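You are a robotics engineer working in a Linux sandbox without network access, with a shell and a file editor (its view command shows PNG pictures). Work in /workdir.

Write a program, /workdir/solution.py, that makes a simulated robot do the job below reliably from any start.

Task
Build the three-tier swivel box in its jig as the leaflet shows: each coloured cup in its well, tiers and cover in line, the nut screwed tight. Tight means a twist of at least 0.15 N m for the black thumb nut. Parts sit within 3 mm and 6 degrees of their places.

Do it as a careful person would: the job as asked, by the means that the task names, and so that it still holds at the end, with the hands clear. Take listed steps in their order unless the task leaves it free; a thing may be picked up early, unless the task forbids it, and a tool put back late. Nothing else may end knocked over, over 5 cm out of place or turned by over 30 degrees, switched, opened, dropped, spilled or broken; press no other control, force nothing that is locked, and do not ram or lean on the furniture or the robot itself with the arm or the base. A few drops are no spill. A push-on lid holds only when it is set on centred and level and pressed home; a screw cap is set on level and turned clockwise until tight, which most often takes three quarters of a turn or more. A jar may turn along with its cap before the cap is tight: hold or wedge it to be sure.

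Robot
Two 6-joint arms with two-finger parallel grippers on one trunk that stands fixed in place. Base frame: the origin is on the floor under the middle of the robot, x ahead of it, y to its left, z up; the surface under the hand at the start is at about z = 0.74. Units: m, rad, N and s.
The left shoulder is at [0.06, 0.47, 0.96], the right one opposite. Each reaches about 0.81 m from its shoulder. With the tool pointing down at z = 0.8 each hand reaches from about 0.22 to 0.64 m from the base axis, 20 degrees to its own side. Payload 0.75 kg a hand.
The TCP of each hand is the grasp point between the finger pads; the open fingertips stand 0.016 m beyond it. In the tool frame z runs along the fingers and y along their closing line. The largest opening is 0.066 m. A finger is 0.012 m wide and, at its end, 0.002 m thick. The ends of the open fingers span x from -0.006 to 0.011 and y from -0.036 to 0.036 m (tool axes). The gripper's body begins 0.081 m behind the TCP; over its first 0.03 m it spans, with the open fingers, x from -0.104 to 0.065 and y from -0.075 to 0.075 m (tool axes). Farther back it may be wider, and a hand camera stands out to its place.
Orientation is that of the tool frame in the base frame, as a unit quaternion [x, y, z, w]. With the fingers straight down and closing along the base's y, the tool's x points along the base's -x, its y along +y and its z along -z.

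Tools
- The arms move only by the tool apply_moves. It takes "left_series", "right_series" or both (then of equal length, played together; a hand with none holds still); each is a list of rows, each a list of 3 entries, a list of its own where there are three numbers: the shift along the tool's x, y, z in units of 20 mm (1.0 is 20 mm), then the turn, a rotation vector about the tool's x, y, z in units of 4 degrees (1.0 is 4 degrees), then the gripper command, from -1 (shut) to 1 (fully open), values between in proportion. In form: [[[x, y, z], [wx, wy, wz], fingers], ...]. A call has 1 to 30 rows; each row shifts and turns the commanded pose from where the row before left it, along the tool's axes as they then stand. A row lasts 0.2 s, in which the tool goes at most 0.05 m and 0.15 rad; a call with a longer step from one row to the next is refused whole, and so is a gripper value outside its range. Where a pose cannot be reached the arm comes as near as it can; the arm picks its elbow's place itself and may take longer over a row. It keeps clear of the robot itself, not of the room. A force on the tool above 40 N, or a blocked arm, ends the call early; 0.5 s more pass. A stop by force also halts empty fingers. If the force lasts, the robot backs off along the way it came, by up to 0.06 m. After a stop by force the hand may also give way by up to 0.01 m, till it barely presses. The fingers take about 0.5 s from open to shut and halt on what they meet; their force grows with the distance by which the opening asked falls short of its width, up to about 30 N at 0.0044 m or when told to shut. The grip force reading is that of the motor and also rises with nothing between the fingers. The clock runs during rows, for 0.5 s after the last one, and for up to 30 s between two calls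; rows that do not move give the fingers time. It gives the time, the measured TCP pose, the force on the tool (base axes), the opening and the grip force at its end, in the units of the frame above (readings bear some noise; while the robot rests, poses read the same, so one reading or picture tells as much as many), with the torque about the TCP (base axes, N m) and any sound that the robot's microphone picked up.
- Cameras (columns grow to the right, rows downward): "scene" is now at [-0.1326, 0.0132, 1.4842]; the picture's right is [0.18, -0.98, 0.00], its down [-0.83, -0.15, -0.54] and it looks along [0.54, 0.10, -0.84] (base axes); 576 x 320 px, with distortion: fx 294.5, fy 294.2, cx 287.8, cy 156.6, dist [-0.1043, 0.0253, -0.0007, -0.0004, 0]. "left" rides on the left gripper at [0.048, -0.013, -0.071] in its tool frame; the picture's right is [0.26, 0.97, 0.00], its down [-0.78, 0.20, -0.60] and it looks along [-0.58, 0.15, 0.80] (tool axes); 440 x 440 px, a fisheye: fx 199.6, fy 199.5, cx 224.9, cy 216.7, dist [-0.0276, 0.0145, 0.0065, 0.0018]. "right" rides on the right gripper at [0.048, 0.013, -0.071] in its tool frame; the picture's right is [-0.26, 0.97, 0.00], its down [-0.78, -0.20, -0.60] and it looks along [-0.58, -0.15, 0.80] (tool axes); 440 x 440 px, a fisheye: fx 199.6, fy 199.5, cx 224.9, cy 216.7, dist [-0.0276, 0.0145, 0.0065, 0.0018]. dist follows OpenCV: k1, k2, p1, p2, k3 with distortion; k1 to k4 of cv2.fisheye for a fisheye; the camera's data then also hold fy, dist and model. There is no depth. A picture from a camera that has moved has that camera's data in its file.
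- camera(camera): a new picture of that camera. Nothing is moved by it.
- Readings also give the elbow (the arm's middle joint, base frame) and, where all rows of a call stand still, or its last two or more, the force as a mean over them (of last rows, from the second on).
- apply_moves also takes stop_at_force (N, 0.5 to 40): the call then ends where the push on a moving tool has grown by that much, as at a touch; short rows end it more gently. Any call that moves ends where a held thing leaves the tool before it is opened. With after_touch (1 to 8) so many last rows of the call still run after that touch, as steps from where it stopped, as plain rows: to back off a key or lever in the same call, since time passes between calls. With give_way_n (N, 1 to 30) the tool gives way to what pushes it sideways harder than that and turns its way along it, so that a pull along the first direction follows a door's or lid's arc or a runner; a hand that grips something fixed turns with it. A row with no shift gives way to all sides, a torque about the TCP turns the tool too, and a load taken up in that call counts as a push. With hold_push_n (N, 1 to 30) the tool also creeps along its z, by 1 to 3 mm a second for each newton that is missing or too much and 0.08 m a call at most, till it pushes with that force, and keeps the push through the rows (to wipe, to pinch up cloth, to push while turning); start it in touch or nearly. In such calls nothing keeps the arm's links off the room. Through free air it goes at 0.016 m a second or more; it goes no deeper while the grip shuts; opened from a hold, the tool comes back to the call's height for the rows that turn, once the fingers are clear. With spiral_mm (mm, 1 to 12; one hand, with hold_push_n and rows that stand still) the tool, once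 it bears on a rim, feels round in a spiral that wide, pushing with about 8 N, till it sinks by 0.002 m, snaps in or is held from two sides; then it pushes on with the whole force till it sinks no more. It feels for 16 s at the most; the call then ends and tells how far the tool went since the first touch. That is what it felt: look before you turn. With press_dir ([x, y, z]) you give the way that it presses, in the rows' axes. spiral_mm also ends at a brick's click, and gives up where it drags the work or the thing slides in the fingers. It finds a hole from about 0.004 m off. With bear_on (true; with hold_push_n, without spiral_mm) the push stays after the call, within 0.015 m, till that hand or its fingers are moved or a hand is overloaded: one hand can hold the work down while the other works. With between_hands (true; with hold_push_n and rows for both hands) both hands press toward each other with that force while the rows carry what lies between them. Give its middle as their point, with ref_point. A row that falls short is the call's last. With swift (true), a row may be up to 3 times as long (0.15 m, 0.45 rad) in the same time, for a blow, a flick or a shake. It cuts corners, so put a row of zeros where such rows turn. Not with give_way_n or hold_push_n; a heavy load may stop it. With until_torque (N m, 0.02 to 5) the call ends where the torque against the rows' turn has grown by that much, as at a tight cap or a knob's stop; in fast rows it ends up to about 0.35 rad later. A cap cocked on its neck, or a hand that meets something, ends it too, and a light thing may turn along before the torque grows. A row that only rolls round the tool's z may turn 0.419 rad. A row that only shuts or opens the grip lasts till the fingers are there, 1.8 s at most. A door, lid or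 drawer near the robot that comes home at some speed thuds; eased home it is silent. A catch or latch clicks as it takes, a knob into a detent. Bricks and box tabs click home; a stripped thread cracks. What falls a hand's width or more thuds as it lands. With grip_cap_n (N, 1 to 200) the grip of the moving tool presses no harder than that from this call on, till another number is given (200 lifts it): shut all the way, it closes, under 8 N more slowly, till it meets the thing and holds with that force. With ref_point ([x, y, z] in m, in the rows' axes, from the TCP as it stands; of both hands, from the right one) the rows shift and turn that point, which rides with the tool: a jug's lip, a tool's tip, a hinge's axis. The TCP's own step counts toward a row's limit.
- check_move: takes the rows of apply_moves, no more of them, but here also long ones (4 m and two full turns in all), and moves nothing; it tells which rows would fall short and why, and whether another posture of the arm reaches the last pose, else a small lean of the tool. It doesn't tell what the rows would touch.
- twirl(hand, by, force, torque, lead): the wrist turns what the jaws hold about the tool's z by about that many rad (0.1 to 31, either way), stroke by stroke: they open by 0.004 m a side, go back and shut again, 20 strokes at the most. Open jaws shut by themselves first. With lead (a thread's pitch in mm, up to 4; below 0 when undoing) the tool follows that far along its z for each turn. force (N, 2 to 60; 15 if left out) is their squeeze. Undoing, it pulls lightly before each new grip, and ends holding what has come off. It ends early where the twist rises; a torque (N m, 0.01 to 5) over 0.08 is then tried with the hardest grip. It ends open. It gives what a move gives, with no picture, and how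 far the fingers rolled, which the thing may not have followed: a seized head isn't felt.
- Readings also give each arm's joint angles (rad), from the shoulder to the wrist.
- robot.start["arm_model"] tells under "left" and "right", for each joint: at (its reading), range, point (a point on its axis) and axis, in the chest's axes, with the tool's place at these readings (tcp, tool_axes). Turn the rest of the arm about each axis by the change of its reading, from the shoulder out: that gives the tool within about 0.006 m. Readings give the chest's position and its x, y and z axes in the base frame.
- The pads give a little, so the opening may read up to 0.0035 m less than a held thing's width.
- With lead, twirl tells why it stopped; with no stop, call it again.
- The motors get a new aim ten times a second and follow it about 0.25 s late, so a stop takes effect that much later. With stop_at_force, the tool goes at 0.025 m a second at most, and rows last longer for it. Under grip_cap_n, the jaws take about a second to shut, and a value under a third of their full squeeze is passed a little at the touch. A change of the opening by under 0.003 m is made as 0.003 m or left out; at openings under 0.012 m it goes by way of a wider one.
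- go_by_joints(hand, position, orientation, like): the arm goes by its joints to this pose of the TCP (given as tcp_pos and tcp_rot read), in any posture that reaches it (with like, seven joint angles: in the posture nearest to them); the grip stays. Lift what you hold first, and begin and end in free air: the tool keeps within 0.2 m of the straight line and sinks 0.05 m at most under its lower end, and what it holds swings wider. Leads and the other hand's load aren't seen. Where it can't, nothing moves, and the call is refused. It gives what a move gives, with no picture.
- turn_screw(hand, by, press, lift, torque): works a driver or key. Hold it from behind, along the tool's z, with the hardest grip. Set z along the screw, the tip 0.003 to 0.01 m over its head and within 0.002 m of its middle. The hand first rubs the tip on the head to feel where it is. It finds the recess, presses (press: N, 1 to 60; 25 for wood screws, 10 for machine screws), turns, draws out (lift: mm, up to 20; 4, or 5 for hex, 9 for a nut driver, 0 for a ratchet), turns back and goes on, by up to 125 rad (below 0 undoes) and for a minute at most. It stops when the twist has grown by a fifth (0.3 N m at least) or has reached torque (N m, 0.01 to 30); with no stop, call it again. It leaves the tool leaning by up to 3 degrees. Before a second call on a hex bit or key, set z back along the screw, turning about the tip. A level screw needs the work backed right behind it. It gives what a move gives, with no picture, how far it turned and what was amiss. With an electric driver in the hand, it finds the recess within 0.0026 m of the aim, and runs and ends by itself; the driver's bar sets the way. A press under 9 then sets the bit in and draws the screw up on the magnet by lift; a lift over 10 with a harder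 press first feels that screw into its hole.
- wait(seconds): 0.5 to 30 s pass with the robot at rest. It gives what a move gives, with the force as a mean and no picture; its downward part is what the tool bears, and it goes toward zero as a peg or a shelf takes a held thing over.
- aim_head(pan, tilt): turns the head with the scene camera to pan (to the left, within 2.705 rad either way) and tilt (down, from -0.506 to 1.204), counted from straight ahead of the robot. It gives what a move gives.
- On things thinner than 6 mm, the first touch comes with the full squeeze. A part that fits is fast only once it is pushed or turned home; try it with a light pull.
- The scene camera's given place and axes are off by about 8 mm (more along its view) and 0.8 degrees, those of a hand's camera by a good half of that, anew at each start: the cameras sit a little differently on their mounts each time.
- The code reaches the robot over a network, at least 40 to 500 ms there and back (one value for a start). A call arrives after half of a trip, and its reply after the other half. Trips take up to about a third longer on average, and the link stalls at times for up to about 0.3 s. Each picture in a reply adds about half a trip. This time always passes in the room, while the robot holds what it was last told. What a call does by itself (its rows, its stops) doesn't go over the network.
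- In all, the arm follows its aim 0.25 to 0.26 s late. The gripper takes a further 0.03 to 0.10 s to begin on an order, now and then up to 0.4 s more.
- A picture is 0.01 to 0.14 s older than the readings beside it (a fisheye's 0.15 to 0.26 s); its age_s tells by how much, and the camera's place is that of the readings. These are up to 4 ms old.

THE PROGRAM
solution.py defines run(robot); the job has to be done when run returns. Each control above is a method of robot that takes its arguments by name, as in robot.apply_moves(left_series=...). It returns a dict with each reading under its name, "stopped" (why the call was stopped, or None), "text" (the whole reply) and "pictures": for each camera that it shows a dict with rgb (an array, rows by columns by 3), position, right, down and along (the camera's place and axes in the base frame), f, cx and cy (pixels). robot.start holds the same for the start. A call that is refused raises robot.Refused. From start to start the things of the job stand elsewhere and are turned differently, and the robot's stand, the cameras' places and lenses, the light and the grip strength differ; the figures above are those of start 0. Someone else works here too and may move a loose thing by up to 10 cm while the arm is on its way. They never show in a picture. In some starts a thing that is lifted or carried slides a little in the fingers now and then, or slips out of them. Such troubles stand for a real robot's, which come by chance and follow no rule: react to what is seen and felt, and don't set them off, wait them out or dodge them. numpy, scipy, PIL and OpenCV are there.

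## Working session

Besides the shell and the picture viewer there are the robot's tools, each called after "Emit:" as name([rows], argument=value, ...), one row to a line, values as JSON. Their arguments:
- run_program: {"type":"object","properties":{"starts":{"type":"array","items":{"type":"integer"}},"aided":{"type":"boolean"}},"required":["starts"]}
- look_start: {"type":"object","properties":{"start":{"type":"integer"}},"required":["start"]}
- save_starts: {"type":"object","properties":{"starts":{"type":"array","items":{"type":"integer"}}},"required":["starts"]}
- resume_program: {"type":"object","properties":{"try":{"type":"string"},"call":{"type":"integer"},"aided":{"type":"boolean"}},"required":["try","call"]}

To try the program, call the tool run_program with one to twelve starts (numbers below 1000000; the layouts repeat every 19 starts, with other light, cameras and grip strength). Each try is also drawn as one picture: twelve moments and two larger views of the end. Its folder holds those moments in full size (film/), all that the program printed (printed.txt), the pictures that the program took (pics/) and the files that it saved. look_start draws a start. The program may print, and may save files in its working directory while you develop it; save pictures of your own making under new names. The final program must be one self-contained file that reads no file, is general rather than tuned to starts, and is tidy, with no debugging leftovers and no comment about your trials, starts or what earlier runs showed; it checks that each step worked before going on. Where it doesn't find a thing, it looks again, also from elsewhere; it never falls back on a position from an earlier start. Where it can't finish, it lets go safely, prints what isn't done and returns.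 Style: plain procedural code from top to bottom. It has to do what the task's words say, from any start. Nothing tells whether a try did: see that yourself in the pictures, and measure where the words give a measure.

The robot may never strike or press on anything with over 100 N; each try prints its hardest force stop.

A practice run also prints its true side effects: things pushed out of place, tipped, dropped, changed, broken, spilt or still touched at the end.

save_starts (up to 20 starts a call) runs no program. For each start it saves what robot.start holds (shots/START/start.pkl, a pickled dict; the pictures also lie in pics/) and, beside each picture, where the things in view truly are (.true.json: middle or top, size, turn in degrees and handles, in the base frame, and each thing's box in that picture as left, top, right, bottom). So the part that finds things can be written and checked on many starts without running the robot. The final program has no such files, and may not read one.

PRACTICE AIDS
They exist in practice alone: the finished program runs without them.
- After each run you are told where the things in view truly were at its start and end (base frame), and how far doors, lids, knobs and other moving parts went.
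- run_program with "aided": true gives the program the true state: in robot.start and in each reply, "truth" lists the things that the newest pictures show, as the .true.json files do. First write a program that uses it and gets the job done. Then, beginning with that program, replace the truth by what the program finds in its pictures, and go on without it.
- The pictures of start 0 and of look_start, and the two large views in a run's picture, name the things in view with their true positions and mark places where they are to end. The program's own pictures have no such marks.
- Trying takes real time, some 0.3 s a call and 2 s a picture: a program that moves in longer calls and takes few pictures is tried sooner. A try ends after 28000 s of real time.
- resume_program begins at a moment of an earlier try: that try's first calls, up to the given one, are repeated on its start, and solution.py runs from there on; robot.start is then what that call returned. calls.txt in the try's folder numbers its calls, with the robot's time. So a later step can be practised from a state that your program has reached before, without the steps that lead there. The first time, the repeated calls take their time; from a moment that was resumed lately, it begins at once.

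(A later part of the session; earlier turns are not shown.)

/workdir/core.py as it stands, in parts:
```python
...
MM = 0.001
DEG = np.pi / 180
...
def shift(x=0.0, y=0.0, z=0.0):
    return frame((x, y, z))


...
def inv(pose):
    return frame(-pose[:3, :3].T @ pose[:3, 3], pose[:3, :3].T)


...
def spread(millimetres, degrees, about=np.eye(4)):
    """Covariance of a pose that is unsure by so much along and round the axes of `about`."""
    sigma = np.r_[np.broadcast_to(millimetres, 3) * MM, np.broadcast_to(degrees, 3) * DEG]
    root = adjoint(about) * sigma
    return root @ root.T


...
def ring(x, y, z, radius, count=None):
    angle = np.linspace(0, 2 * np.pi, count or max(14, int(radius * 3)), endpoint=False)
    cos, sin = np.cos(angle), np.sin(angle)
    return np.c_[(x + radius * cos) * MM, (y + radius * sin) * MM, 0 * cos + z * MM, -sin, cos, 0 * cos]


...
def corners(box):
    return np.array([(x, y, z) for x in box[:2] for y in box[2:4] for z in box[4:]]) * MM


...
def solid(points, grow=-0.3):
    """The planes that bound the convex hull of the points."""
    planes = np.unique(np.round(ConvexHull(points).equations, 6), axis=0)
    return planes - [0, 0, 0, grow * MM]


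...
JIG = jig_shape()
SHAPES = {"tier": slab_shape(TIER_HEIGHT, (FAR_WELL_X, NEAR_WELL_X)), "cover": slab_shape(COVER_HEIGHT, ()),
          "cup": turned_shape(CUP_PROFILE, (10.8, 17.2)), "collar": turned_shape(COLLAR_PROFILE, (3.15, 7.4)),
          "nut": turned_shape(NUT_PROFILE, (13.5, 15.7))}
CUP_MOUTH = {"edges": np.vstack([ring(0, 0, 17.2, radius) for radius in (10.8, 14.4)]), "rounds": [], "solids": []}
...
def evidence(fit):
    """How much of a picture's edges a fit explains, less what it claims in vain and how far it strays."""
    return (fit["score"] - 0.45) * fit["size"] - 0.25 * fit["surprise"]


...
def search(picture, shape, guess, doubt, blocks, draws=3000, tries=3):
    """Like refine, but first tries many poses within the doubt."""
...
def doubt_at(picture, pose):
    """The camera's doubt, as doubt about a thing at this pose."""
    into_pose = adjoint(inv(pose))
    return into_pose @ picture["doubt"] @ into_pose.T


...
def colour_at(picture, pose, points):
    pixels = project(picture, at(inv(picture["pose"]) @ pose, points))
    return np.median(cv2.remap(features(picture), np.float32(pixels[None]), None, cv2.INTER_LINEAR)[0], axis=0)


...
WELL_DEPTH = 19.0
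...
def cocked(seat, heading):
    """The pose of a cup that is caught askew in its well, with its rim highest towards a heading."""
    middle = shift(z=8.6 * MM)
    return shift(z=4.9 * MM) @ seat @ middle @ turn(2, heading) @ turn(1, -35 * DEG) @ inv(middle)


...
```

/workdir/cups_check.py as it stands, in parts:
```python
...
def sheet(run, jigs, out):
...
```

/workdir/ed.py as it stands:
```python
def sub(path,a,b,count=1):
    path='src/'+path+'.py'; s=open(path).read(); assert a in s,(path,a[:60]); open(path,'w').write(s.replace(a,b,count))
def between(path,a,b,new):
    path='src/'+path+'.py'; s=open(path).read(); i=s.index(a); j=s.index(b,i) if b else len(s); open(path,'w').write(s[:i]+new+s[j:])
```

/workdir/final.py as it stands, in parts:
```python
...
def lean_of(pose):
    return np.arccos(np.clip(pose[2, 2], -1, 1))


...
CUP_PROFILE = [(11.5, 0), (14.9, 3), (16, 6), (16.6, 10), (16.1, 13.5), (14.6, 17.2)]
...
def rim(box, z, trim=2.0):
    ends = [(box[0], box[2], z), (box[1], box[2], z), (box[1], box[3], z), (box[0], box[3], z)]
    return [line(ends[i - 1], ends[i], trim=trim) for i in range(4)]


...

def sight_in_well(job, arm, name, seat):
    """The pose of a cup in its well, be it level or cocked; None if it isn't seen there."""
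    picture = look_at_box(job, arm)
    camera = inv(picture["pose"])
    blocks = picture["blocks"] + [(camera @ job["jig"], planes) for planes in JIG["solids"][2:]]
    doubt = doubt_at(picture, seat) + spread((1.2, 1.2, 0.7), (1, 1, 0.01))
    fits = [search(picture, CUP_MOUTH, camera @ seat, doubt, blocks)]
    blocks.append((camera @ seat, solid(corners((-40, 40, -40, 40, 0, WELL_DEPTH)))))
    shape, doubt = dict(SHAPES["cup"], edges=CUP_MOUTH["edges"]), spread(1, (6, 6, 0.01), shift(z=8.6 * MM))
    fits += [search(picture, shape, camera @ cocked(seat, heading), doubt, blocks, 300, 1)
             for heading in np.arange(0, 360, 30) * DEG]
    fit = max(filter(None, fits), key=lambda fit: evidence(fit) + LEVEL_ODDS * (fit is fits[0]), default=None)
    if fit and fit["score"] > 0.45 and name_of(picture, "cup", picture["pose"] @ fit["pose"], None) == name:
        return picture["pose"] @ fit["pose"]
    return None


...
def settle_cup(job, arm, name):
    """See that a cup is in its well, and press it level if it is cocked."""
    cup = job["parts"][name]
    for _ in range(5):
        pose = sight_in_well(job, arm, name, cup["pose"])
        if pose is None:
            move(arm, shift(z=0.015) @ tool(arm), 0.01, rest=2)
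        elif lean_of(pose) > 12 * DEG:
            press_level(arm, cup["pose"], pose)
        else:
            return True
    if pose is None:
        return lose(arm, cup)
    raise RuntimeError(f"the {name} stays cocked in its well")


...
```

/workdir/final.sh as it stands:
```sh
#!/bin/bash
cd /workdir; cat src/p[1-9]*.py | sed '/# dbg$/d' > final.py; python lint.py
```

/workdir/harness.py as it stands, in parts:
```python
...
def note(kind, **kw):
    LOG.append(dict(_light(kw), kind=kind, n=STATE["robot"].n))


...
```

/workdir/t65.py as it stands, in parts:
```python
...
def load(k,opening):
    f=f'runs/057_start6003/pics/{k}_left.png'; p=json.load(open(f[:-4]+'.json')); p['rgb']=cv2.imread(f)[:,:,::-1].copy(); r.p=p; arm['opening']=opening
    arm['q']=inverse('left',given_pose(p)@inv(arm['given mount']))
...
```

View /workdir/v/a.png

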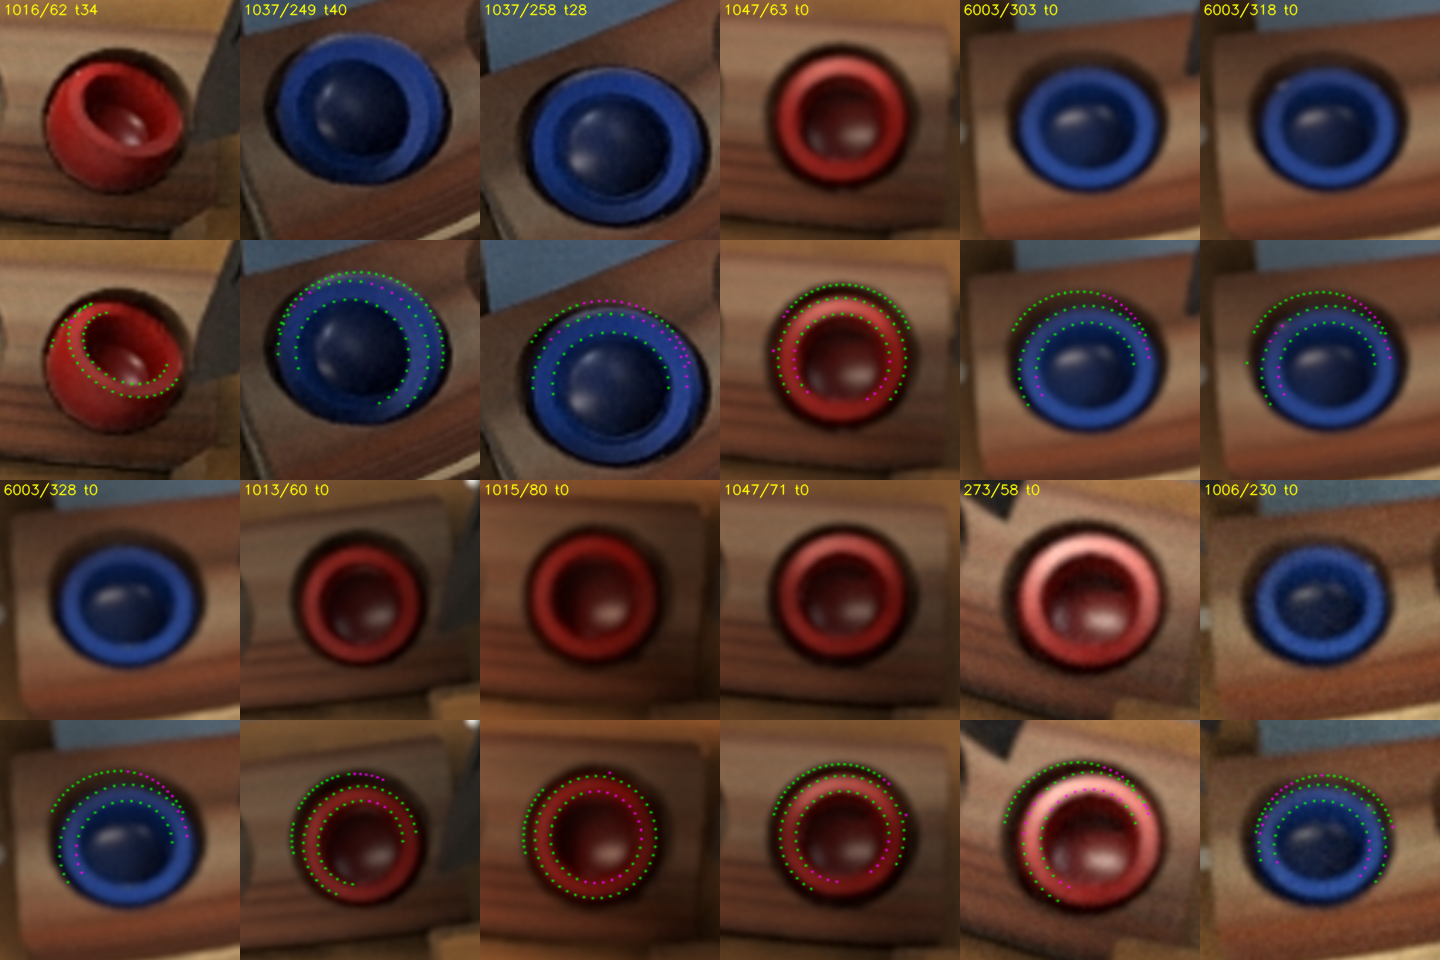

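```bash
cd /workdir && cat > t69.py <<'E'
from dv import *
from multiprocessing import Pool
C=pickle.load(open('wells.pkl','rb'))+pickle.load(open('wells2.pkl','rb'))
def belly(picture,fit,k):
    pose = picture["pose"] @ fit["pose"]; mid=np.array([0,0,8.6*MM])
    pts = fit["points"][np.hypot(*fit["points"][:, :2].T) > 15 * MM]
    if len(pts)<1: return 0,9
    lip = colour_at(picture, pose, ring(0, 0, 17.2, 12.6)[:, :3])[1:]
    return len(pts), colour_at(picture, pose, mid+(pts-mid)*k)[1:] @ lip/(lip@lip)
def one(i):
    r,call,picture,seat,jig,tilt=C[i]; picture=dict(picture); camera=inv(picture['pose'])
    blocks = picture["blocks"] + [(camera @ jig, planes) for planes in JIG["solids"][2:]]
    doubt = doubt_at(picture, seat) + spread((1.2, 1.2, 0.7), (1, 1, 0.01))
    level = search(picture, CUP_MOUTH, camera @ seat, doubt, blocks)
    tier=[(camera @ seat, solid(corners((-40, 40, -40, 40, 0, WELL_DEPTH))))]
    shape, d2 = dict(SHAPES["cup"], edges=CUP_MOUTH["edges"]), spread(1, (6, 6, 0.01), shift(z=8.6 * MM))
    F = [f for f in (search(picture, shape, camera @ cocked(seat, heading), d2, blocks+tier, 300, 1) for heading in np.arange(0, 360, 30) * DEG) if f]
    return (r,call,tilt,evidence(level),level['score'],[(evidence(f),f['score'],*belly(picture,f,0.93),belly(picture,f,0.9)[1]) for f in F])
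with Pool(2) as P: R=P.map(one,range(len(C)),8)
pickle.dump(R,open('wellsR2.pkl','wb'))
E
time OMP_NUM_THREADS=1 OPENBLAS_NUM_THREADS=1 python t69.py; cat > t70.py <<'E'
import pickle,numpy as np
R=pickle.load(open('wellsR2.pkl','rb'))
top=lambda r:[tuple(np.round(f,2).tolist()) for f in sorted(r[5],reverse=True)[:3]]
for r in R:
    if r[2]>12: print('TRUE',r[0],r[1],r[2],round(r[3],1),round(r[4],2),top(r))
lv=[r for r in R if r[2]<=12]
for r in sorted(lv,key=lambda r:r[3]-max(r[5])[0])[:16]: print(r[0],r[1],round(r[3],1),round(r[4],2),top(r))
for th in (0,0.5,0.6,0.7,0.75,0.8):
    m=lambda r:r[3]-max([f[0] for f in r[5] if f[2]<8 or f[3]>th],default=-99)
    print(th,'level margins',np.sort([m(r) for r in lv])[:8].round(1),'cocked',[round(m(r),1) for r in R if r[2]>12])
print('level scores',np.sort([r[4] for r in lv])[:12].round(2))
E
python t70.py
```

```text
TRUE 036_start1016 62 34 2.6 0.52 [(17.11, 0.87, 4.0, 1.08, 1.15), (14.8, 0.84, 3.0, 1.13, 1.15), (14.4, 0.77, 10.0, 0.97, 1.1)]
TRUE 040_start1037 249 40 9.5 0.58 [(23.2, 0.81, 35.0, 0.87, 1.06), (20.99, 0.81, 35.0, 0.93, 1.08), (19.46, 0.81, 34.0, 0.85, 1.04)]
TRUE 040_start1037 258 28 -0.4 0.46 [(5.04, 0.57, 28.0, 0.1, 0.28), (4.15, 0.61, 25.0, 0.16, 0.32), (0.53, 0.65, 24.0, 0.17, 0.34)]
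052_start1047 63 10.7 0.61 [(17.05, 0.72, 26.0, 0.5, 0.6), (13.49, 0.68, 28.0, 0.49, 0.57), (9.75, 0.64, 27.0, 0.51, 0.58)]
057_start6003 303 6.0 0.54 [(12.26, 0.68, 26.0, -0.51, -0.46), (12.02, 0.69, 30.0, -0.51, -0.47), (-3.93, 0.54, 10.0, 0.74, 0.86)]
057_start6003 318 6.4 0.55 [(11.37, 0.66, 27.0, -0.51, -0.44), (-0.47, 0.55, 24.0, -0.49, -0.41), (-0.55, 0.44, 3.0, 2.02, 2.2)]
057_start6003 328 6.3 0.55 [(8.98, 0.66, 26.0, -0.5, -0.45), (-3.27, 0.36, 1.0, 1.57, 1.63), (-5.87, 0.64, 25.0, 0.66, 0.81)]
035_start1013 60 18.2 0.73 [(20.51, 0.8, 23.0, 0.37, 0.43), (15.69, 0.73, 26.0, 0.36, 0.42), (11.49, 0.78, 25.0, 0.38, 0.44)]
036_start1015 80 14.2 0.66 [(16.03, 0.71, 13.0, 0.69, 0.79), (13.42, 0.7, 14.0, 0.51, 0.6), (10.11, 0.65, 9.0, 0.47, 0.53)]
052_start1047 71 16.8 0.71 [(18.39, 0.74, 25.0, 0.58, 0.67), (11.52, 0.67, 13.0, 0.61, 0.66), (9.94, 0.69, 29.0, 0.58, 0.64)]
027_start273 58 8.3 0.58 [(9.73, 0.62, 25.0, 0.71, 0.7), (8.24, 0.66, 28.0, 0.77, 0.82), (8.0, 0.62, 28.0, 0.71, 0.74)]
035_start1006 230 12.6 0.64 [(13.88, 0.67, 32.0, -0.28, 0.02), (2.0, 0.65, 6.0, 0.57, 0.77), (1.8, 0.64, 7.0, 0.44, 0.67)]
052_start1021 79 15.3 0.68 [(16.54, 0.71, 30.0, 0.36, 0.39), (6.81, 0.68, 27.0, 0.37, 0.41), (4.16, 0.74, 5.0, 0.83, 0.89)]
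028_start280 83 15.7 0.68 [(16.39, 0.7, 30.0, 0.36, 0.43), (-0.03, 0.57, 11.0, 0.65, 0.69), (-17.59, 0.51, 17.0, 0.64, 0.7)]
036_start1015 61 20.3 0.75 [(21.0, 0.77, 22.0, 0.57, 0.65), (19.36, 0.77, 19.0, 0.56, 0.65), (14.93, 0.77, 20.0, 0.51, 0.6)]
036_start1015 70 17.8 0.72 [(18.28, 0.73, 22.0, 0.52, 0.61), (14.96, 0.74, 9.0, 0.59, 0.7), (13.85, 0.69, 18.0, 0.53, 0.63)]
027_start273 66 10.7 0.61 [(10.81, 0.64, 31.0, 0.83, 0.82), (7.96, 0.63, 17.0, 0.72, 0.7), (5.56, 0.64, 8.0, 0.78, 0.77)]
055_start5005 63 19.1 0.74 [(19.15, 0.79, 20.0, 0.38, 0.47), (16.25, 0.8, 17.0, 0.41, 0.49), (12.96, 0.7, 19.0, 0.41, 0.5)]
035_start1015 62 19.4 0.74 [(19.14, 0.76, 10.0, 0.69, 0.79), (15.45, 0.77, 13.0, 0.51, 0.62), (14.87, 0.76, 3.0, 0.56, 0.65)]
0 level margins [-6.4 -2.4 -1.8 -1.6 -1.5 -1.2 -0.7 -0.7] cocked [np.float64(-14.5), np.float64(-13.7), np.float64(-5.4)]
0.5 level margins [-6.4 -1.8 -1.6 -1.5 -0.7 -0.5 -0.1  0.2] cocked [np.float64(-14.5), np.float64(-13.7), np.float64(1.4)]
0.6 level margins [-1.8 -1.5 -0.1  0.2  0.3  2.8  3.2  3.3] cocked [np.float64(-14.5), np.float64(-13.7), np.float64(1.4)]
0.7 level margins [-1.5 -0.1  0.3  2.8  3.3  3.5  3.6  3.9] cocked [np.float64(-14.5), np.float64(-13.7), np.float64(4.1)]
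0.75 level margins [-0.1  0.   0.3  3.3  3.5  3.6  3.9  4. ] cocked [np.float64(-14.5), np.float64(-13.7), np.float64(4.1)]
0.8 level margins [-0.1  0.3  3.3  3.5  3.9  4.   4.4  4.5] cocked [np.float64(-14.5), np.float64(-13.7), np.float64(4.1)]
level scores [0.54 0.55 0.55 0.56 0.56 0.58 0.61 0.61 0.61 0.63 0.64 0.64]
real	1m17.599s
user	2m25.386s
sys	0m5.314s
```

```bash
cd /workdir && python - <<'E'
from ed import *
sub('p9b_box','''def sight_in_well(job, arm, name, seat):
    """The pose of a cup in its well, be it level or cocked; None if it isn't seen there."""
''','''def bulges(picture, fit):
    """Whether the cup's colour reaches out to the belly of a cocked fit; if not, that outline is the well's rim."""
    pose, belly = picture["pose"] @ fit["pose"], fit["points"][np.hypot(*fit["points"][:, :2].T) > 15 * MM]
    lip = colour_at(picture, pose, ring(0, 0, CUP_PROFILE[-1][1], 12.6)[:, :3])[1:]
    return len(belly) < 8 or colour_at(picture, pose, 0.93 * belly + (0, 0, 0.6 * MM))[1:] @ lip > 0.6 * lip @ lip


def sight_in_well(job, arm, name, seat, strict):
    """The pose of a cup in its well, be it level or cocked; None if it isn't seen there.

    A strict look takes the cup for cocked only where its colour bears that out.
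    """
''')
sub('p9b_box','''    fits += [search(picture, shape, camera @ cocked(seat, heading), doubt, blocks, 300, 1)
             for heading in np.arange(0, 360, 30) * DEG]
''','''    askew = [search(picture, shape, camera @ cocked(seat, heading), doubt, blocks, 300, 1)
             for heading in np.arange(0, 360, 30) * DEG]
    fits += [fit for fit in askew if fit and (not strict or bulges(picture, fit))]
''')
sub('p9b_box','''    """See that a cup is in its well, and press it level if it is cocked."""
    cup = job["parts"][name]
    for _ in range(5):
        pose = sight_in_well(job, arm, name, cup["pose"])
''','''    """See that a cup is in its well, and press it level if it is cocked. In doubt it is pressed, twice at most."""
    cup = job["parts"][name]
    for looks in range(5):
        pose = sight_in_well(job, arm, name, cup["pose"], strict=looks > 1)
''')
E
./final.sh; cat > t71.py <<'E'
import pickle, numpy as np, final as F
from multiprocessing import Pool
C=pickle.load(open('wells.pkl','rb'))+pickle.load(open('wells2.pkl','rb'))
F.look_at_box=lambda job,arm: dict(arm)
real=F.name_of
F.name_of=lambda *a: 'x' if real(*a) else None
def one(i):
    r,call,p,seat,jig,tilt=C[i]
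    pose=F.sight_in_well({'jig':jig},p,'x',seat,True)
    return r,call,tilt,None if pose is None else round(F.lean_of(pose)/F.DEG)
with Pool(2) as P: R=P.map(one,range(len(C)),8)
print(len(R),'not level by sight or truth:',[r for r in R if r[3] is None or r[3]>12 or r[2]>12]); print(R[-5:])
E
OMP_NUM_THREADS=1 OPENBLAS_NUM_THREADS=1 python t71.py; diff final_v057.py final.py
```

```text
unused set()
let_go shadow  unused  undefined {'trouble'}
run shadow  unused  undefined {'trouble'}
long [] lines 1984
no doc ['frame', 'shift', 'inv', 'wrap', 'yaw_of', 'lean_of', 'upright', 'apart', 'shoulder', 'tool', 'line', 'ring', 'rim', 'uprights', 'corners', 'lathe', 'jig_shape', 'slab_shape', 'in_view', 'given_pose', 'new_arm', 'go_by_joints', 'move', 'set_fingers', 'place_picture', 'cells', 'footprint', 'disc', 'unlike_table', 'colour_at', 'hand_cloud', 'part_cloud', 'lift_needed', 'open_for', 'cheapest', 'least', 'parking_pose', 'park', 'holds', 'hole_of', 'run']
511 not level by sight or truth: [('036_start1016', 62, 34, 32), ('040_start1037', 249, 40, 38), ('040_start1037', 258, 28, 0)]
[('057_start6003', 303, 0, 1), ('057_start6003', 310, 0, 0), ('057_start6003', 318, 0, 0), ('057_start6003', 328, 0, 0), ('057_start6003', 337, 0, 0)]
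1519,1520c1519,1530
< def sight_in_well(job, arm, name, seat):
<     """The pose of a cup in its well, be it level or cocked; None if it isn't seen there."""
---
> def bulges(picture, fit):
>     """Whether the cup's colour reaches out to the belly of a cocked fit; if not, that outline is the well's rim."""
>     pose, belly = picture["pose"] @ fit["pose"], fit["points"][np.hypot(*fit["points"][:, :2].T) > 15 * MM]
>     lip = colour_at(picture, pose, ring(0, 0, CUP_PROFILE[-1][1], 12.6)[:, :3])[1:]
>     return len(belly) < 8 or colour_at(picture, pose, 0.93 * belly + (0, 0, 0.6 * MM))[1:] @ lip > 0.6 * lip @ lip
> 
> 
> def sight_in_well(job, arm, name, seat, strict):
>     """The pose of a cup in its well, be it level or cocked; None if it isn't seen there.
> 
>     A strict look takes the cup for cocked only where its colour bears that out.
>     """
1528c1538
<     fits += [search(picture, shape, camera @ cocked(seat, heading), doubt, blocks, 300, 1)
---
>     askew = [search(picture, shape, camera @ cocked(seat, heading), doubt, blocks, 300, 1)
1529a1540
>     fits += [fit for fit in askew if fit and (not strict or bulges(picture, fit))]
1584c1595
<     """See that a cup is in its well, and press it level if it is cocked."""
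---
>     """See that a cup is in its well, and press it level if it is cocked. In doubt it is pressed, twice at most."""
1586,1587c1597,1598
<     for _ in range(5):
<         pose = sight_in_well(job, arm, name, cup["pose"])
---
>     for looks in range(5):
>         pose = sight_in_well(job, arm, name, cup["pose"], strict=looks > 1)
```

```bash
cd /workdir && cp final.py solution.py && cp final.py final_v059.py && rm -rf src_v059 && cp -r src src_v059 && md5sum solution.py && grep -c "dbg\|pickle\|open(\|truth\|snapshot\|note(\|say(" solution.py
```

```text
c8fe20f3e8610eb3318f0614a658ce35  solution.py
0
```

Emit:
run_program(starts=[6010,6011,6012,6013,6014,6015,6016,6017,6018,6022])

```text
start 6010: the program ran to its end; ended at 1052 s after 639 calls; force stops 0; side effects: none; picture: runs/059_start6010/film.png
truly, at the start (base frame, m): pale tier middle [0.494, 0.166, 0.751], turned -102.0 degrees; dark tier middle [0.419, -0.226, 0.751], turned -101.0 degrees; swivel cover middle [0.313, -0.102, 0.746], turned 77.0 degrees; little lacquered cup middle [0.397, 0.165, 0.748], turned 149.0 degrees; little lacquered cup middle [0.477, 0.277, 0.748], turned -168.0 degrees; little lacquered cup middle [0.574, 0.126, 0.748], turned -83.0 degrees; little lacquered cup middle [0.407, -0.079, 0.748], turned -175.0 degrees; little lacquered cup middle [0.306, 0.195, 0.748], turned 151.0 degrees; little lacquered cup middle [0.557, 0.282, 0.748], turned -91.0 degrees; black thumb nut middle [0.374, 0.063, 0.752], turned -20.0 degrees; bottom tier middle [0.5, -0.02, 0.793], turned -90.0 degrees; leaflet middle [0.719, 0.058, 0.873], turned -92.0 degrees
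truly, at the end (base frame, m): pale tier middle [0.5, -0.02, 0.778], turned -91.0 degrees; dark tier middle [0.5, -0.02, 0.801], turned -90.0 degrees; swivel cover middle [0.5, -0.02, 0.819], turned -90.0 degrees; little lacquered cup middle [0.501, 0.017, 0.802], turned -13.0 degrees; little lacquered cup middle [0.5, -0.029, 0.802], turned -91.0 degrees; brass collar middle [0.5, -0.069, 0.829], turned 121.0 degrees; black thumb nut middle [0.5, -0.07, 0.845], turned -88.0 degrees; stepped roof middle [0.4, -0.64, 0.769], turned -90.0 degrees; grooved post middle [0.55, -0.512, 0.797], turned -90.0 degrees; grooved post middle [0.55, -0.578, 0.797], turned 0.0 degrees; grooved post middle [0.55, -0.642, 0.797], turned -90.0 degrees
truly, parts that move: door lever turns from 0 (shut) to 40 (open) degrees: -0 at the start, -0 to -0 on the way, -0 at the end
The box is built and the nut is tight.

start 6011: the program ran to its end; ended at 1149 s after 621 calls; force stops 0; side effects: none; picture: runs/059_start6011/film.png
truly, at the start (base frame, m): pale tier middle [0.532, 0.227, 0.751], turned -171.0 degrees; dark tier middle [0.437, -0.237, 0.751], turned 84.0 degrees; swivel cover middle [0.252, -0.276, 0.746], turned -153.0 degrees; little lacquered cup middle [0.28, 0.345, 0.748], turned 71.0 degrees; little lacquered cup middle [0.257, 0.15, 0.748], turned -167.0 degrees; little lacquered cup middle [0.48, -0.042, 0.748], turned -101.0 degrees; little lacquered cup middle [0.413, -0.138, 0.748], turned 95.0 degrees; little lacquered cup middle [0.31, -0.104, 0.748], turned 101.0 degrees; little lacquered cup middle [0.285, 0.059, 0.748], turned 53.0 degrees; brass collar middle [0.264, -0.054, 0.744], turned 168.0 degrees; black thumb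 nut middle [0.28, -0.161, 0.752], turned 118.0 degrees; bottom tier middle [0.4, -0.02, 0.793], turned -90.0 degrees; leaflet middle [0.632, -0.082, 0.873], turned -92.0 degrees
truly, at the end (base frame, m): pale tier middle [0.4, -0.021, 0.778], turned -91.0 degrees; dark tier middle [0.4, -0.021, 0.801], turned -91.0 degrees; swivel cover middle [0.4, -0.021, 0.819], turned -91.0 degrees; little lacquered cup middle [0.399, -0.031, 0.779], turned 91.0 degrees; little lacquered cup middle [0.4, 0.015, 0.802], turned 95.0 degrees; little lacquered cup middle [0.399, -0.031, 0.802], turned 36.0 degrees; brass collar middle [0.4, -0.07, 0.829], turned 58.0 degrees; black thumb nut middle [0.399, -0.071, 0.845], turned 66.0 degrees; grooved post middle [0.45, -0.512, 0.797], turned -90.0 degrees; grooved post middle [0.45, -0.578, 0.797], turned 0.0 degrees; stepped roof middle [0.3, -0.64, 0.769], turned -90.0 degrees; grooved post middle [0.45, -0.642, 0.797], turned -90.0 degrees; post holder middle [0.45, -0.61, 0.75], turned -90.0 degrees; grooved post middle [0.45, -0.707, 0.797], turned 180.0 degrees
The box is built and the nut is tight.

start 6012: the program ran to its end; ended at 1082 s after 669 calls; force stops 0; side effects: none; picture: runs/059_start6012/film.png
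truly, at the start (base frame, m): pale tier middle [0.564, 0.27, 0.751], turned -32.0 degrees; dark tier middle [0.573, -0.174, 0.751], turned 108.0 degrees; swivel cover middle [0.396, -0.34, 0.746], turned 64.0 degrees; little lacquered cup middle [0.389, 0.155, 0.748], turned 15.0 degrees; little lacquered cup middle [0.388, -0.057, 0.748], turned 6.0 degrees; little lacquered cup middle [0.441, -0.177, 0.748], turned -91.0 degrees; little lacquered cup middle [0.418, 0.084, 0.748], turned -173.0 degrees; little lacquered cup middle [0.408, 0.232, 0.748], turned -87.0 degrees; little lacquered cup middle [0.519, 0.129, 0.748], turned 106.0 degrees; black thumb nut middle [0.356, -0.159, 0.752], turned -3.0 degrees; bottom tier middle [0.5, -0.02, 0.793], turned -90.0 degrees; leaflet middle [0.743, -0.017, 0.873], turned -90.0 degrees
truly, at the end (base frame, m): pale tier middle [0.5, -0.02, 0.778], turned -91.0 degrees; dark tier middle [0.5, -0.02, 0.801], turned -91.0 degrees; swivel cover middle [0.5, -0.02, 0.819], turned -91.0 degrees; brass collar middle [0.499, -0.07, 0.829], turned -144.0 degrees; black thumb nut middle [0.499, -0.07, 0.845], turned -74.0 degrees; grooved post middle [0.55, -0.512, 0.797], turned -90.0 degrees; stepped roof middle [0.4, -0.64, 0.769], turned -90.0 degrees; grooved post middle [0.55, -0.578, 0.797], turned 0.0 degrees
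truly, parts that move: door lever turns from 0 (shut) to 40 (open) degrees: -0 at the start, -0 to -0 on the way, -0 at the end
The box is built and the nut is tight.

start 6013: the program ran to its end; ended at 1197 s after 705 calls; force stops 1, the hardest at 40 N; side effects: none; picture: runs/059_start6013/film.png
truly, at the start (base frame, m): pale tier middle [0.379, 0.385, 0.751], turned 33.0 degrees; dark tier middle [0.548, -0.146, 0.751], turned 152.0 degrees; swivel cover middle [0.371, -0.163, 0.746], turned 150.0 degrees; little lacquered cup middle [0.387, 0.203, 0.748], turned 97.0 degrees; little lacquered cup middle [0.311, 0.004, 0.748], turned 159.0 degrees; little lacquered cup middle [0.587, 0.149, 0.748], turned -32.0 degrees; little lacquered cup middle [0.315, 0.134, 0.748], turned -161.0 degrees; little lacquered cup middle [0.59, 0.084, 0.748], turned -146.0 degrees; little lacquered cup middle [0.564, 0.229, 0.748], turned 75.0 degrees; brass collar middle [0.39, 0.065, 0.744], turned -85.0 degrees; black thumb nut middle [0.566, -0.27, 0.752], turned -72.0 degrees; bottom tier middle [0.5, 0.03, 0.793], turned -90.0 degrees; leaflet middle [0.742, 0.125, 0.873], turned -88.0 degrees
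truly, at the end (base frame, m): pale tier middle [0.5, 0.03, 0.778], turned -91.0 degrees; dark tier middle [0.5, 0.03, 0.801], turned -91.0 degrees; swivel cover middle [0.5, 0.03, 0.819], turned -90.0 degrees; brass collar middle [0.5, -0.02, 0.829], turned -141.0 degrees; black thumb nut middle [0.5, -0.02, 0.845], turned -96.0 degrees; stepped roof middle [0.4, -0.59, 0.769], turned -90.0 degrees; grooved post middle [0.55, -0.462, 0.797], turned -90.0 degrees; grooved post middle [0.55, -0.528, 0.797], turned 0.0 degrees; grooved post middle [0.55, -0.592, 0.797], turned -90.0 degrees; post holder middle [0.55, -0.56, 0.75], turned -90.0 degrees
truly, parts that move: door lever turns from 0 (shut) to 40 (open) degrees: -0 at the start, -0 to -0 on the way, -0 at the end
The box is built and the nut is tight.

start 6014: the program ran to its end; ended at 1114 s after 549 calls; force stops 0; side effects: none; picture: runs/059_start6014/film.png
truly, at the start (base frame, m): pale tier middle [0.432, 0.149, 0.751], turned -100.0 degrees; dark tier middle [0.552, -0.271, 0.751], turned -83.0 degrees; swivel cover middle [0.37, -0.322, 0.746], turned 91.0 degrees; little lacquered cup middle [0.351, 0.273, 0.748], turned 35.0 degrees; little lacquered cup middle [0.342, 0.135, 0.748], turned -106.0 degrees; little lacquered cup middle [0.377, 0.035, 0.748], turned 124.0 degrees; little lacquered cup middle [0.568, -0.136, 0.748], turned -52.0 degrees; little lacquered cup middle [0.579, 0.116, 0.748], turned 89.0 degrees; little lacquered cup middle [0.488, 0.3, 0.748], turned -118.0 degrees; brass collar middle [0.479, -0.229, 0.744], turned 84.0 degrees; black thumb nut middle [0.64, -0.312, 0.752], turned -177.0 degrees; bottom tier middle [0.5, -0.07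, 0.793], turned -90.0 degrees
truly, at the end (base frame, m): pale tier middle [0.5, -0.07, 0.778], turned -91.0 degrees; dark tier middle [0.5, -0.07, 0.801], turned -91.0 degrees; swivel cover middle [0.5, -0.07, 0.819], turned -90.0 degrees; little lacquered cup middle [0.5, -0.032, 0.802], turned 68.0 degrees; little lacquered cup middle [0.499, -0.078, 0.802], turned -89.0 degrees; brass collar middle [0.499, -0.119, 0.829], turned 52.0 degrees; black thumb nut middle [0.5, -0.12, 0.845], turned 156.0 degrees; grooved post middle [0.55, -0.562, 0.797], turned -90.0 degrees; stepped roof middle [0.4, -0.69, 0.769], turned -90.0 degrees
truly, parts that move: door lever turns from 0 (shut) to 40 (open) degrees: -0 at the start, -0 to -0 on the way, -0 at the end
The box is built and the nut is tight.

start 6015: the program ran to its end; ended at 1068 s after 592 calls; force stops 0; side effects: none; picture: runs/059_start6015/film.png
truly, at the start (base frame, m): pale tier middle [0.316, 0.007, 0.751], turned -5.0 degrees; dark tier middle [0.392, -0.141, 0.751], turned 60.0 degrees; swivel cover middle [0.42, -0.344, 0.746], turned 119.0 degrees; little lacquered cup middle [0.387, 0.262, 0.748], turned 27.0 degrees; little lacquered cup middle [0.427, 0.17, 0.748], turned -146.0 degrees; little lacquered cup middle [0.59, 0.257, 0.748], turned -97.0 degrees; little lacquered cup middle [0.528, 0.155, 0.748], turned 124.0 degrees; little lacquered cup middle [0.297, -0.13, 0.748], turned 140.0 degrees; little lacquered cup middle [0.277, 0.221, 0.748], turned -12.0 degrees; brass collar middle [0.476, -0.171, 0.744], turned -152.0 degrees; black thumb nut middle [0.515, -0.242, 0.752], turned 25.0 degrees; bottom tier middle [0.45, 0.03, 0.793],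 turned -90.0 degrees; leaflet middle [0.693, -0.03, 0.873], turned -92.0 degrees; grooved post middle [0.5, -0.462, 0.797], turned -90.0 degrees
truly, at the end (base frame, m): pale tier middle [0.45, 0.03, 0.778], turned -90.0 degrees; dark tier middle [0.45, 0.03, 0.801], turned -90.0 degrees; swivel cover middle [0.45, 0.03, 0.819], turned -90.0 degrees; brass collar middle [0.45, -0.02, 0.829], turned 166.0 degrees; black thumb nut middle [0.45, -0.02, 0.845], turned 1.0 degrees; grooved post middle [0.5, -0.462, 0.797], turned -90.0 degrees; stepped roof middle [0.35, -0.59, 0.769], turned -90.0 degrees; grooved post middle [0.5, -0.527, 0.797], turned 0.0 degrees; grooved post middle [0.5, -0.592, 0.797], turned -90.0 degrees; post holder middle [0.5, -0.56, 0.75], turned -90.0 degrees; grooved post middle [0.5, -0.657, 0.797], turned -180.0 degrees
truly, parts that move: door lever turns from 0 (shut) to 40 (open) degrees: -0 at the start, -0 to -0 on the way, -0 at the end
The box is built and the nut is tight.

start 6016: the program ran to its end; ended at 1125 s after 680 calls; force stops 0; side effects: none; picture: runs/059_start6016/film.png
truly, at the start (base frame, m): pale tier middle [0.562, 0.158, 0.751], turned -142.0 degrees; dark tier middle [0.414, -0.105, 0.751], turned 2.0 degrees; swivel cover middle [0.59, -0.267, 0.746], turned 1.0 degrees; little lacquered cup middle [0.393, -0.006, 0.748], turned 64.0 degrees; little lacquered cup middle [0.348, 0.209, 0.748], turned -102.0 degrees; little lacquered cup middle [0.681, 0.257, 0.748], turned 67.0 degrees; little lacquered cup middle [0.639, -0.076, 0.748], turned -129.0 degrees; little lacquered cup middle [0.477, 0.353, 0.748], turned 21.0 degrees; little lacquered cup middle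 [0.556, 0.334, 0.748], turned -91.0 degrees; brass collar middle [0.437, -0.176, 0.744], turned -147.0 degrees; black thumb nut middle [0.367, 0.083, 0.752], turned 112.0 degrees; bottom tier middle [0.55, -0.02, 0.793], turned -90.0 degrees; door lever middle [0.815, 0.611, 1.021], turned to -0.0 degrees (shut 0.0, open 40.0)
truly, at the end (base frame, m): pale tier middle [0.55, -0.02, 0.778], turned -91.0 degrees; dark tier middle [0.55, -0.02, 0.801], turned -91.0 degrees; swivel cover middle [0.55, -0.02, 0.819], turned -90.0 degrees; brass collar middle [0.55, -0.07, 0.829], turned -122.0 degrees; black thumb nut middle [0.549, -0.07, 0.845], turned 31.0 degrees; stepped roof middle [0.45, -0.64, 0.769], turned -90.0 degrees; grooved post middle [0.6, -0.512, 0.797], turned -90.0 degrees; grooved post middle [0.6, -0.578, 0.797], turned 0.0 degrees
truly, parts that move: door lever turns from 0 (shut) to 40 (open) degrees: -0 at the start, -0 to -0 on the way, -0 at the end
The box is built and the nut is tight.

start 6017: the program ran to its end; ended at 981 s after 564 calls; force stops 0; side effects: none; picture: runs/059_start6017/film.png
truly, at the start (base frame, m): pale tier middle [0.343, -0.088, 0.751], turned -37.0 degrees; dark tier middle [0.479, -0.405, 0.751], turned 91.0 degrees; swivel cover middle [0.364, -0.291, 0.746], turned 103.0 degrees; little lacquered cup middle [0.244, -0.092, 0.748], turned -12.0 degrees; little lacquered cup middle [0.386, 0.094, 0.748], turned 69.0 degrees; little lacquered cup middle [0.245, 0.181, 0.748], turned 176.0 degrees; little lacquered cup middle [0.39, 0.196, 0.748], turned 147.0 degrees; little lacquered cup middle [0.355, 0.031, 0.748], turned -175.0 degrees; little lacquered cup middle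 [0.458, 0.077, 0.748], turned -3.0 degrees; brass collar middle [0.273, -0.259, 0.744], turned -18.0 degrees; black thumb nut middle [0.331, -0.182, 0.752], turned 160.0 degrees; bottom tier middle [0.45, -0.12, 0.793], turned -90.0 degrees; leaflet middle [0.657, -0.037, 0.873], turned -98.0 degrees
truly, at the end (base frame, m): pale tier middle [0.45, -0.121, 0.778], turned -91.0 degrees; dark tier middle [0.45, -0.121, 0.801], turned -91.0 degrees; swivel cover middle [0.45, -0.121, 0.819], turned -91.0 degrees; brass collar middle [0.449, -0.171, 0.829], turned -9.0 degrees; black thumb nut middle [0.45, -0.17, 0.845], turned 106.0 degrees; grooved post middle [0.5, -0.612, 0.797], turned -90.0 degrees; grooved post middle [0.5, -0.678, 0.797], turned 0.0 degrees; stepped roof middle [0.35, -0.74, 0.769], turned -90.0 degrees
truly, parts that move: door lever turns from 0 (shut) to 40 (open) degrees: -0 at the start, -0 to -0 on the way, -0 at the end
The box is built and the nut is tight.

start 6018: the program ran to its end; ended at 936 s after 580 calls; force stops 0; side effects: none; picture: runs/059_start6018/film.png
truly, at the start (base frame, m): pale tier middle [0.323, -0.109, 0.751], turned -176.0 degrees; dark tier middle [0.565, -0.402, 0.751], turned -81.0 degrees; swivel cover middle [0.361, -0.383, 0.746], turned -31.0 degrees; little lacquered cup middle [0.43, -0.254, 0.748], turned 143.0 degrees; little lacquered cup middle [0.262, 0.024, 0.748], turned 4.0 degrees; little lacquered cup middle [0.411, 0.203, 0.748], turned 88.0 degrees; little lacquered cup middle [0.271, 0.134, 0.748], turned -31.0 degrees; little lacquered cup middle [0.375, 0.034, 0.748], turned 62.0 degrees; little lacquered cup middle [0.508, 0.118, 0.748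], turned -5.0 degrees; brass collar middle [0.55, -0.147, 0.744], turned 84.0 degrees; black thumb nut middle [0.309, -0.271, 0.752], turned -15.0 degrees; bottom tier middle [0.45, -0.12, 0.793], turned -90.0 degrees; leaflet middle [0.698, -0.102, 0.873], turned -91.0 degrees
truly, at the end (base frame, m): pale tier middle [0.45, -0.12, 0.778], turned -90.0 degrees; dark tier middle [0.45, -0.12, 0.801], turned -90.0 degrees; swivel cover middle [0.45, -0.12, 0.819], turned -90.0 degrees; brass collar middle [0.449, -0.17, 0.829], turned 106.0 degrees; black thumb nut middle [0.45, -0.17, 0.845], turned -52.0 degrees; grooved post middle [0.5, -0.612, 0.797], turned -90.0 degrees; grooved post middle [0.5, -0.677, 0.797], turned 0.0 degrees; stepped roof middle [0.35, -0.74, 0.769], turned -90.0 degrees
truly, parts that move: door lever turns from 0 (shut) to 40 (open) degrees: -0 at the start, -0 to -0 on the way, -0 at the end
The box is built and the nut is tight.

start 6022: the program ran to its end; ended at 939 s after 554 calls; force stops 0; side effects: none; picture: runs/059_start6022/film.png
truly, at the start (base frame, m): pale tier middle [0.483, -0.011, 0.751], turned -90.0 degrees; dark tier middle [0.546, -0.325, 0.751], turned -92.0 degrees; swivel cover middle [0.318, -0.294, 0.746], turned 171.0 degrees; little lacquered cup middle [0.317, -0.088, 0.748], turned 171.0 degrees; little lacquered cup middle [0.254, 0.029, 0.748], turned -100.0 degrees; little lacquered cup middle [0.425, 0.319, 0.748], turned -124.0 degrees; little lacquered cup middle [0.307, 0.21, 0.748], turned 29.0 degrees; little lacquered cup middle [0.233, -0.046, 0.748], turned -126.0 degrees; little lacquered cup middle [0.4, 0.154, 0.748], turned -16.0 degrees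; brass collar middle [0.392, -0.187, 0.744], turned 153.0 degrees; black thumb nut middle [0.33, 0.145, 0.752], turned -58.0 degrees; bottom tier middle [0.4, -0.02, 0.793], turned -90.0 degrees; leaflet middle [0.63, 0.006, 0.873], turned -88.0 degrees
truly, at the end (base frame, m): pale tier middle [0.4, -0.02, 0.778], turned -90.0 degrees; dark tier middle [0.4, -0.02, 0.801], turned -90.0 degrees; swivel cover middle [0.4, -0.02, 0.819], turned -90.0 degrees; brass collar middle [0.4, -0.07, 0.829], turned 165.0 degrees; black thumb nut middle [0.4, -0.07, 0.845], turned -62.0 degrees; grooved post middle [0.45, -0.512, 0.797], turned -90.0 degrees; grooved post middle [0.45, -0.578, 0.797], turned 0.0 degrees; stepped roof middle [0.3, -0.64, 0.769], turned -90.0 degrees; grooved post middle [0.45, -0.642, 0.797], turned -90.0 degrees; post holder middle [0.45, -0.61, 0.75], turned -90.0 degrees; grooved post middle [0.45, -0.707, 0.797], turned 180.0 degrees
The box is built and the nut is tight.
```

```bash
cd /workdir && md5sum solution.py final.py final_v059.py && wc -l solution.py && ls runs | tail -20 && cat cups_check.py && cat t63.py
```

```text
c8fe20f3e8610eb3318f0614a658ce35  solution.py
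c8fe20f3e8610eb3318f0614a658ce35  final.py
c8fe20f3e8610eb3318f0614a658ce35  final_v059.py
1983 solution.py
057_start6001
057_start6002
057_start6003
057_start6004
057_start6005
057_start6006
057_start6007
057_start6008
057_start6009
058_start6003
059_start6010
059_start6011
059_start6012
059_start6013
059_start6014
059_start6015
059_start6016
059_start6017
059_start6018
059_start6022
"""Contact sheet: for each try and tier, the hand picture that shows that tier's cups best, turned to a top view."""
import sys, json, glob, numpy as np, cv2
import final as F
def sheet(run, jigs, out):
    rows = []
    for start, (jx, jy) in jigs.items():
        d = f"runs/{run}_start{start}/pics"
        best = [(-1, None, '')] * 3
        pairs = [("red", "yellow"), ("green", "orange"), ("blue", "purple")]
        for f in sorted(glob.glob(d + "/*_right.json") + glob.glob(d + "/*_left.json")):
            p = json.load(open(f)); pose = F.given_pose(p)
            if np.hypot(pose[0, 3] - jx, pose[1, 3] - jy) > 0.2 or pose[2, 3] > 1.05: continue
            im = cv2.imread(f[:-4] + "png")
            for lv, (a, b) in enumerate(pairs):
                z = F.TABLE + F.LEVELS[lv] / 1000
                xs, ys = np.meshgrid(np.linspace(0.045, -0.045, 120), np.linspace(0.09, -0.09, 240), indexing='ij')
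                pts = np.dstack([xs + jx, ys + jy, np.full_like(xs, z)]).reshape(-1, 3)
                px = np.float32(F.project(p, F.at(F.inv(pose), pts)).reshape(120, 240, 2))
                top = cv2.remap(im, px, None, cv2.INTER_LINEAR)
                ft = F.features({"rgb": top[..., ::-1]})
                hue, st = np.arctan2(ft[..., 2], ft[..., 1]), np.hypot(ft[..., 2], ft[..., 1])
                hsv = cv2.cvtColor(top, cv2.COLOR_BGR2HSV)
                spots = []
                for c in (a, b):
                    m = (abs(F.wrap(hue - F.CUP_HUES[c] * F.DEG)) < 13 * F.DEG) & (st > 0.27) & (hsv[..., 1] > (90 if c in ('purple', 'green') else 165))
                    k, lab, stats, mid = cv2.connectedComponentsWithStats(cv2.morphologyEx(np.uint8(m), cv2.MORPH_CLOSE, np.ones((3, 3))))
                    spots.append([mid[i] for i in range(1, k) if stats[i, 4] > 150 and 30 < stats[i, 2] < 52 and 30 < stats[i, 3] < 52])
                if any(abs(v[0] - u[0] - 61) < 9 and abs(v[1] - u[1]) < 14 for u in spots[0] for v in spots[1]):
                    best[lv] = (1, top, f.split('/')[-1][:-5])
        row = []
        for n, top, name in best:
            top = np.zeros((120, 240, 3), np.uint8) if top is None else top.copy(); cv2.putText(top, f"{start} {name}", (2, 10), 0, 0.36, (255, 255, 255), 1); row.append(top)
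        rows.append(np.hstack(row))
    if len(rows) % 2: rows.append(rows[0] * 0)
    h = len(rows) // 2
    cv2.imwrite(out, np.hstack([np.vstack(rows[:h]), np.zeros((120 * h, 12, 3), np.uint8), np.vstack(rows[h:])]))
if __name__ == "__main__":
    J = {2000: (.55, -.12), 2001: (.5, -.02), 2002: (.4, -.02), 2003: (.5, -.02), 2004: (.5, .03), 2005: (.5, -.07), 2006: (.45, .03), 2007: (.55, -.02), 2008: (.45, -.12), 2009: (.45, -.12)}
    sheet("041", J, "v/cups041.png")
import json, glob, numpy as np, cv2
import final as F
def best(run,start,jx,jy,lv,k=3):
    pairs = [("red", "yellow"), ("green", "orange"), ("blue", "purple")]
    out=[]
    for f in sorted(glob.glob(f"runs/{run}_start{start}/pics/*t.json")):
        p = json.load(open(f)); pose = F.given_pose(p)
        if np.hypot(pose[0, 3] - jx, pose[1, 3] - jy) > 0.2 or pose[2,3]>1.05: continue
        xs, ys = np.meshgrid(np.linspace(0.045, -0.045, 120), np.linspace(0.09, -0.09, 240), indexing='ij')
        pts = np.dstack([xs + jx, ys + jy, np.full_like(xs, F.TABLE + F.LEVELS[lv] / 1000)]).reshape(-1, 3)
        top = cv2.remap(cv2.imread(f[:-4] + "png"), np.float32(F.project(p, F.at(F.inv(pose), pts)).reshape(120, 240, 2)), None, cv2.INTER_LINEAR)
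        ft = F.features({"rgb": top[..., ::-1]}); hue, st = np.arctan2(ft[..., 2], ft[..., 1]), np.hypot(ft[..., 2], ft[..., 1]); hsv = cv2.cvtColor(top, cv2.COLOR_BGR2HSV)
        n=[((abs(F.wrap(hue - F.CUP_HUES[c] * F.DEG)) < 13 * F.DEG) & (st > 0.27) & (hsv[..., 1] > (90 if c in ('purple', 'green') else 165)))[25:95,a:b].sum() for c,(a,b) in zip(pairs[lv],((35,100),(100,170)))]
        cv2.putText(top, f"{start} {f.split('/')[-1][:-5]}", (2, 10), 0, 0.36, (255, 255, 255), 1); out.append((min(n)>120,int(f.split('/')[-1][:3]),top))
    out=[o[2] for o in out if o[0]][-k:]
    return out+[np.zeros((120,240,3),np.uint8)]*(k-len(out))
if __name__=="__main__":
    T=[]
    for a in [(3000,.5,-.07,1),(3000,.5,-.07,2),(3002,.5,-.07,1),(3002,.5,-.07,2),(3003,.45,-.02,0),(3005,.45,-.07,1),(3007,.55,-.12,1),(3009,.4,-.02,2)]: T+=best("053",*a)
    cv2.imwrite('v/a.png',np.vstack([np.hstack(T[i:i+6]) for i in range(0,len(T),6)]))
```

```bash
cd /workdir && cat > t70.py <<'E'
from cups_check import sheet
J={6010:(.5,-.02),6011:(.4,-.02),6012:(.5,-.02),6013:(.5,.03),6014:(.5,-.07),6015:(.45,.03),6016:(.55,-.02),6017:(.45,-.12),6018:(.45,-.12),6022:(.4,-.02)}
sheet("059",J,"v/cups059.png")
E
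time python3 t70.py; for s in 6010 6011 6012 6013 6014 6015 6016 6017 6018 6022; do echo == $s; cat runs/059_start$s/printed.txt | tail -5; done
```

```text
== 6010
The box is built and the nut is tight.
== 6011
The box is built and the nut is tight.
== 6012
The box is built and the nut is tight.
== 6013
The box is built and the nut is tight.
== 6014
The box is built and the nut is tight.
== 6015
The box is built and the nut is tight.
== 6016
The box is built and the nut is tight.
== 6017
The box is built and the nut is tight.
== 6018
The box is built and the nut is tight.
== 6022
The box is built and the nut is tight.
real	0m17.442s
user	0m16.409s
sys	0m1.436s
```

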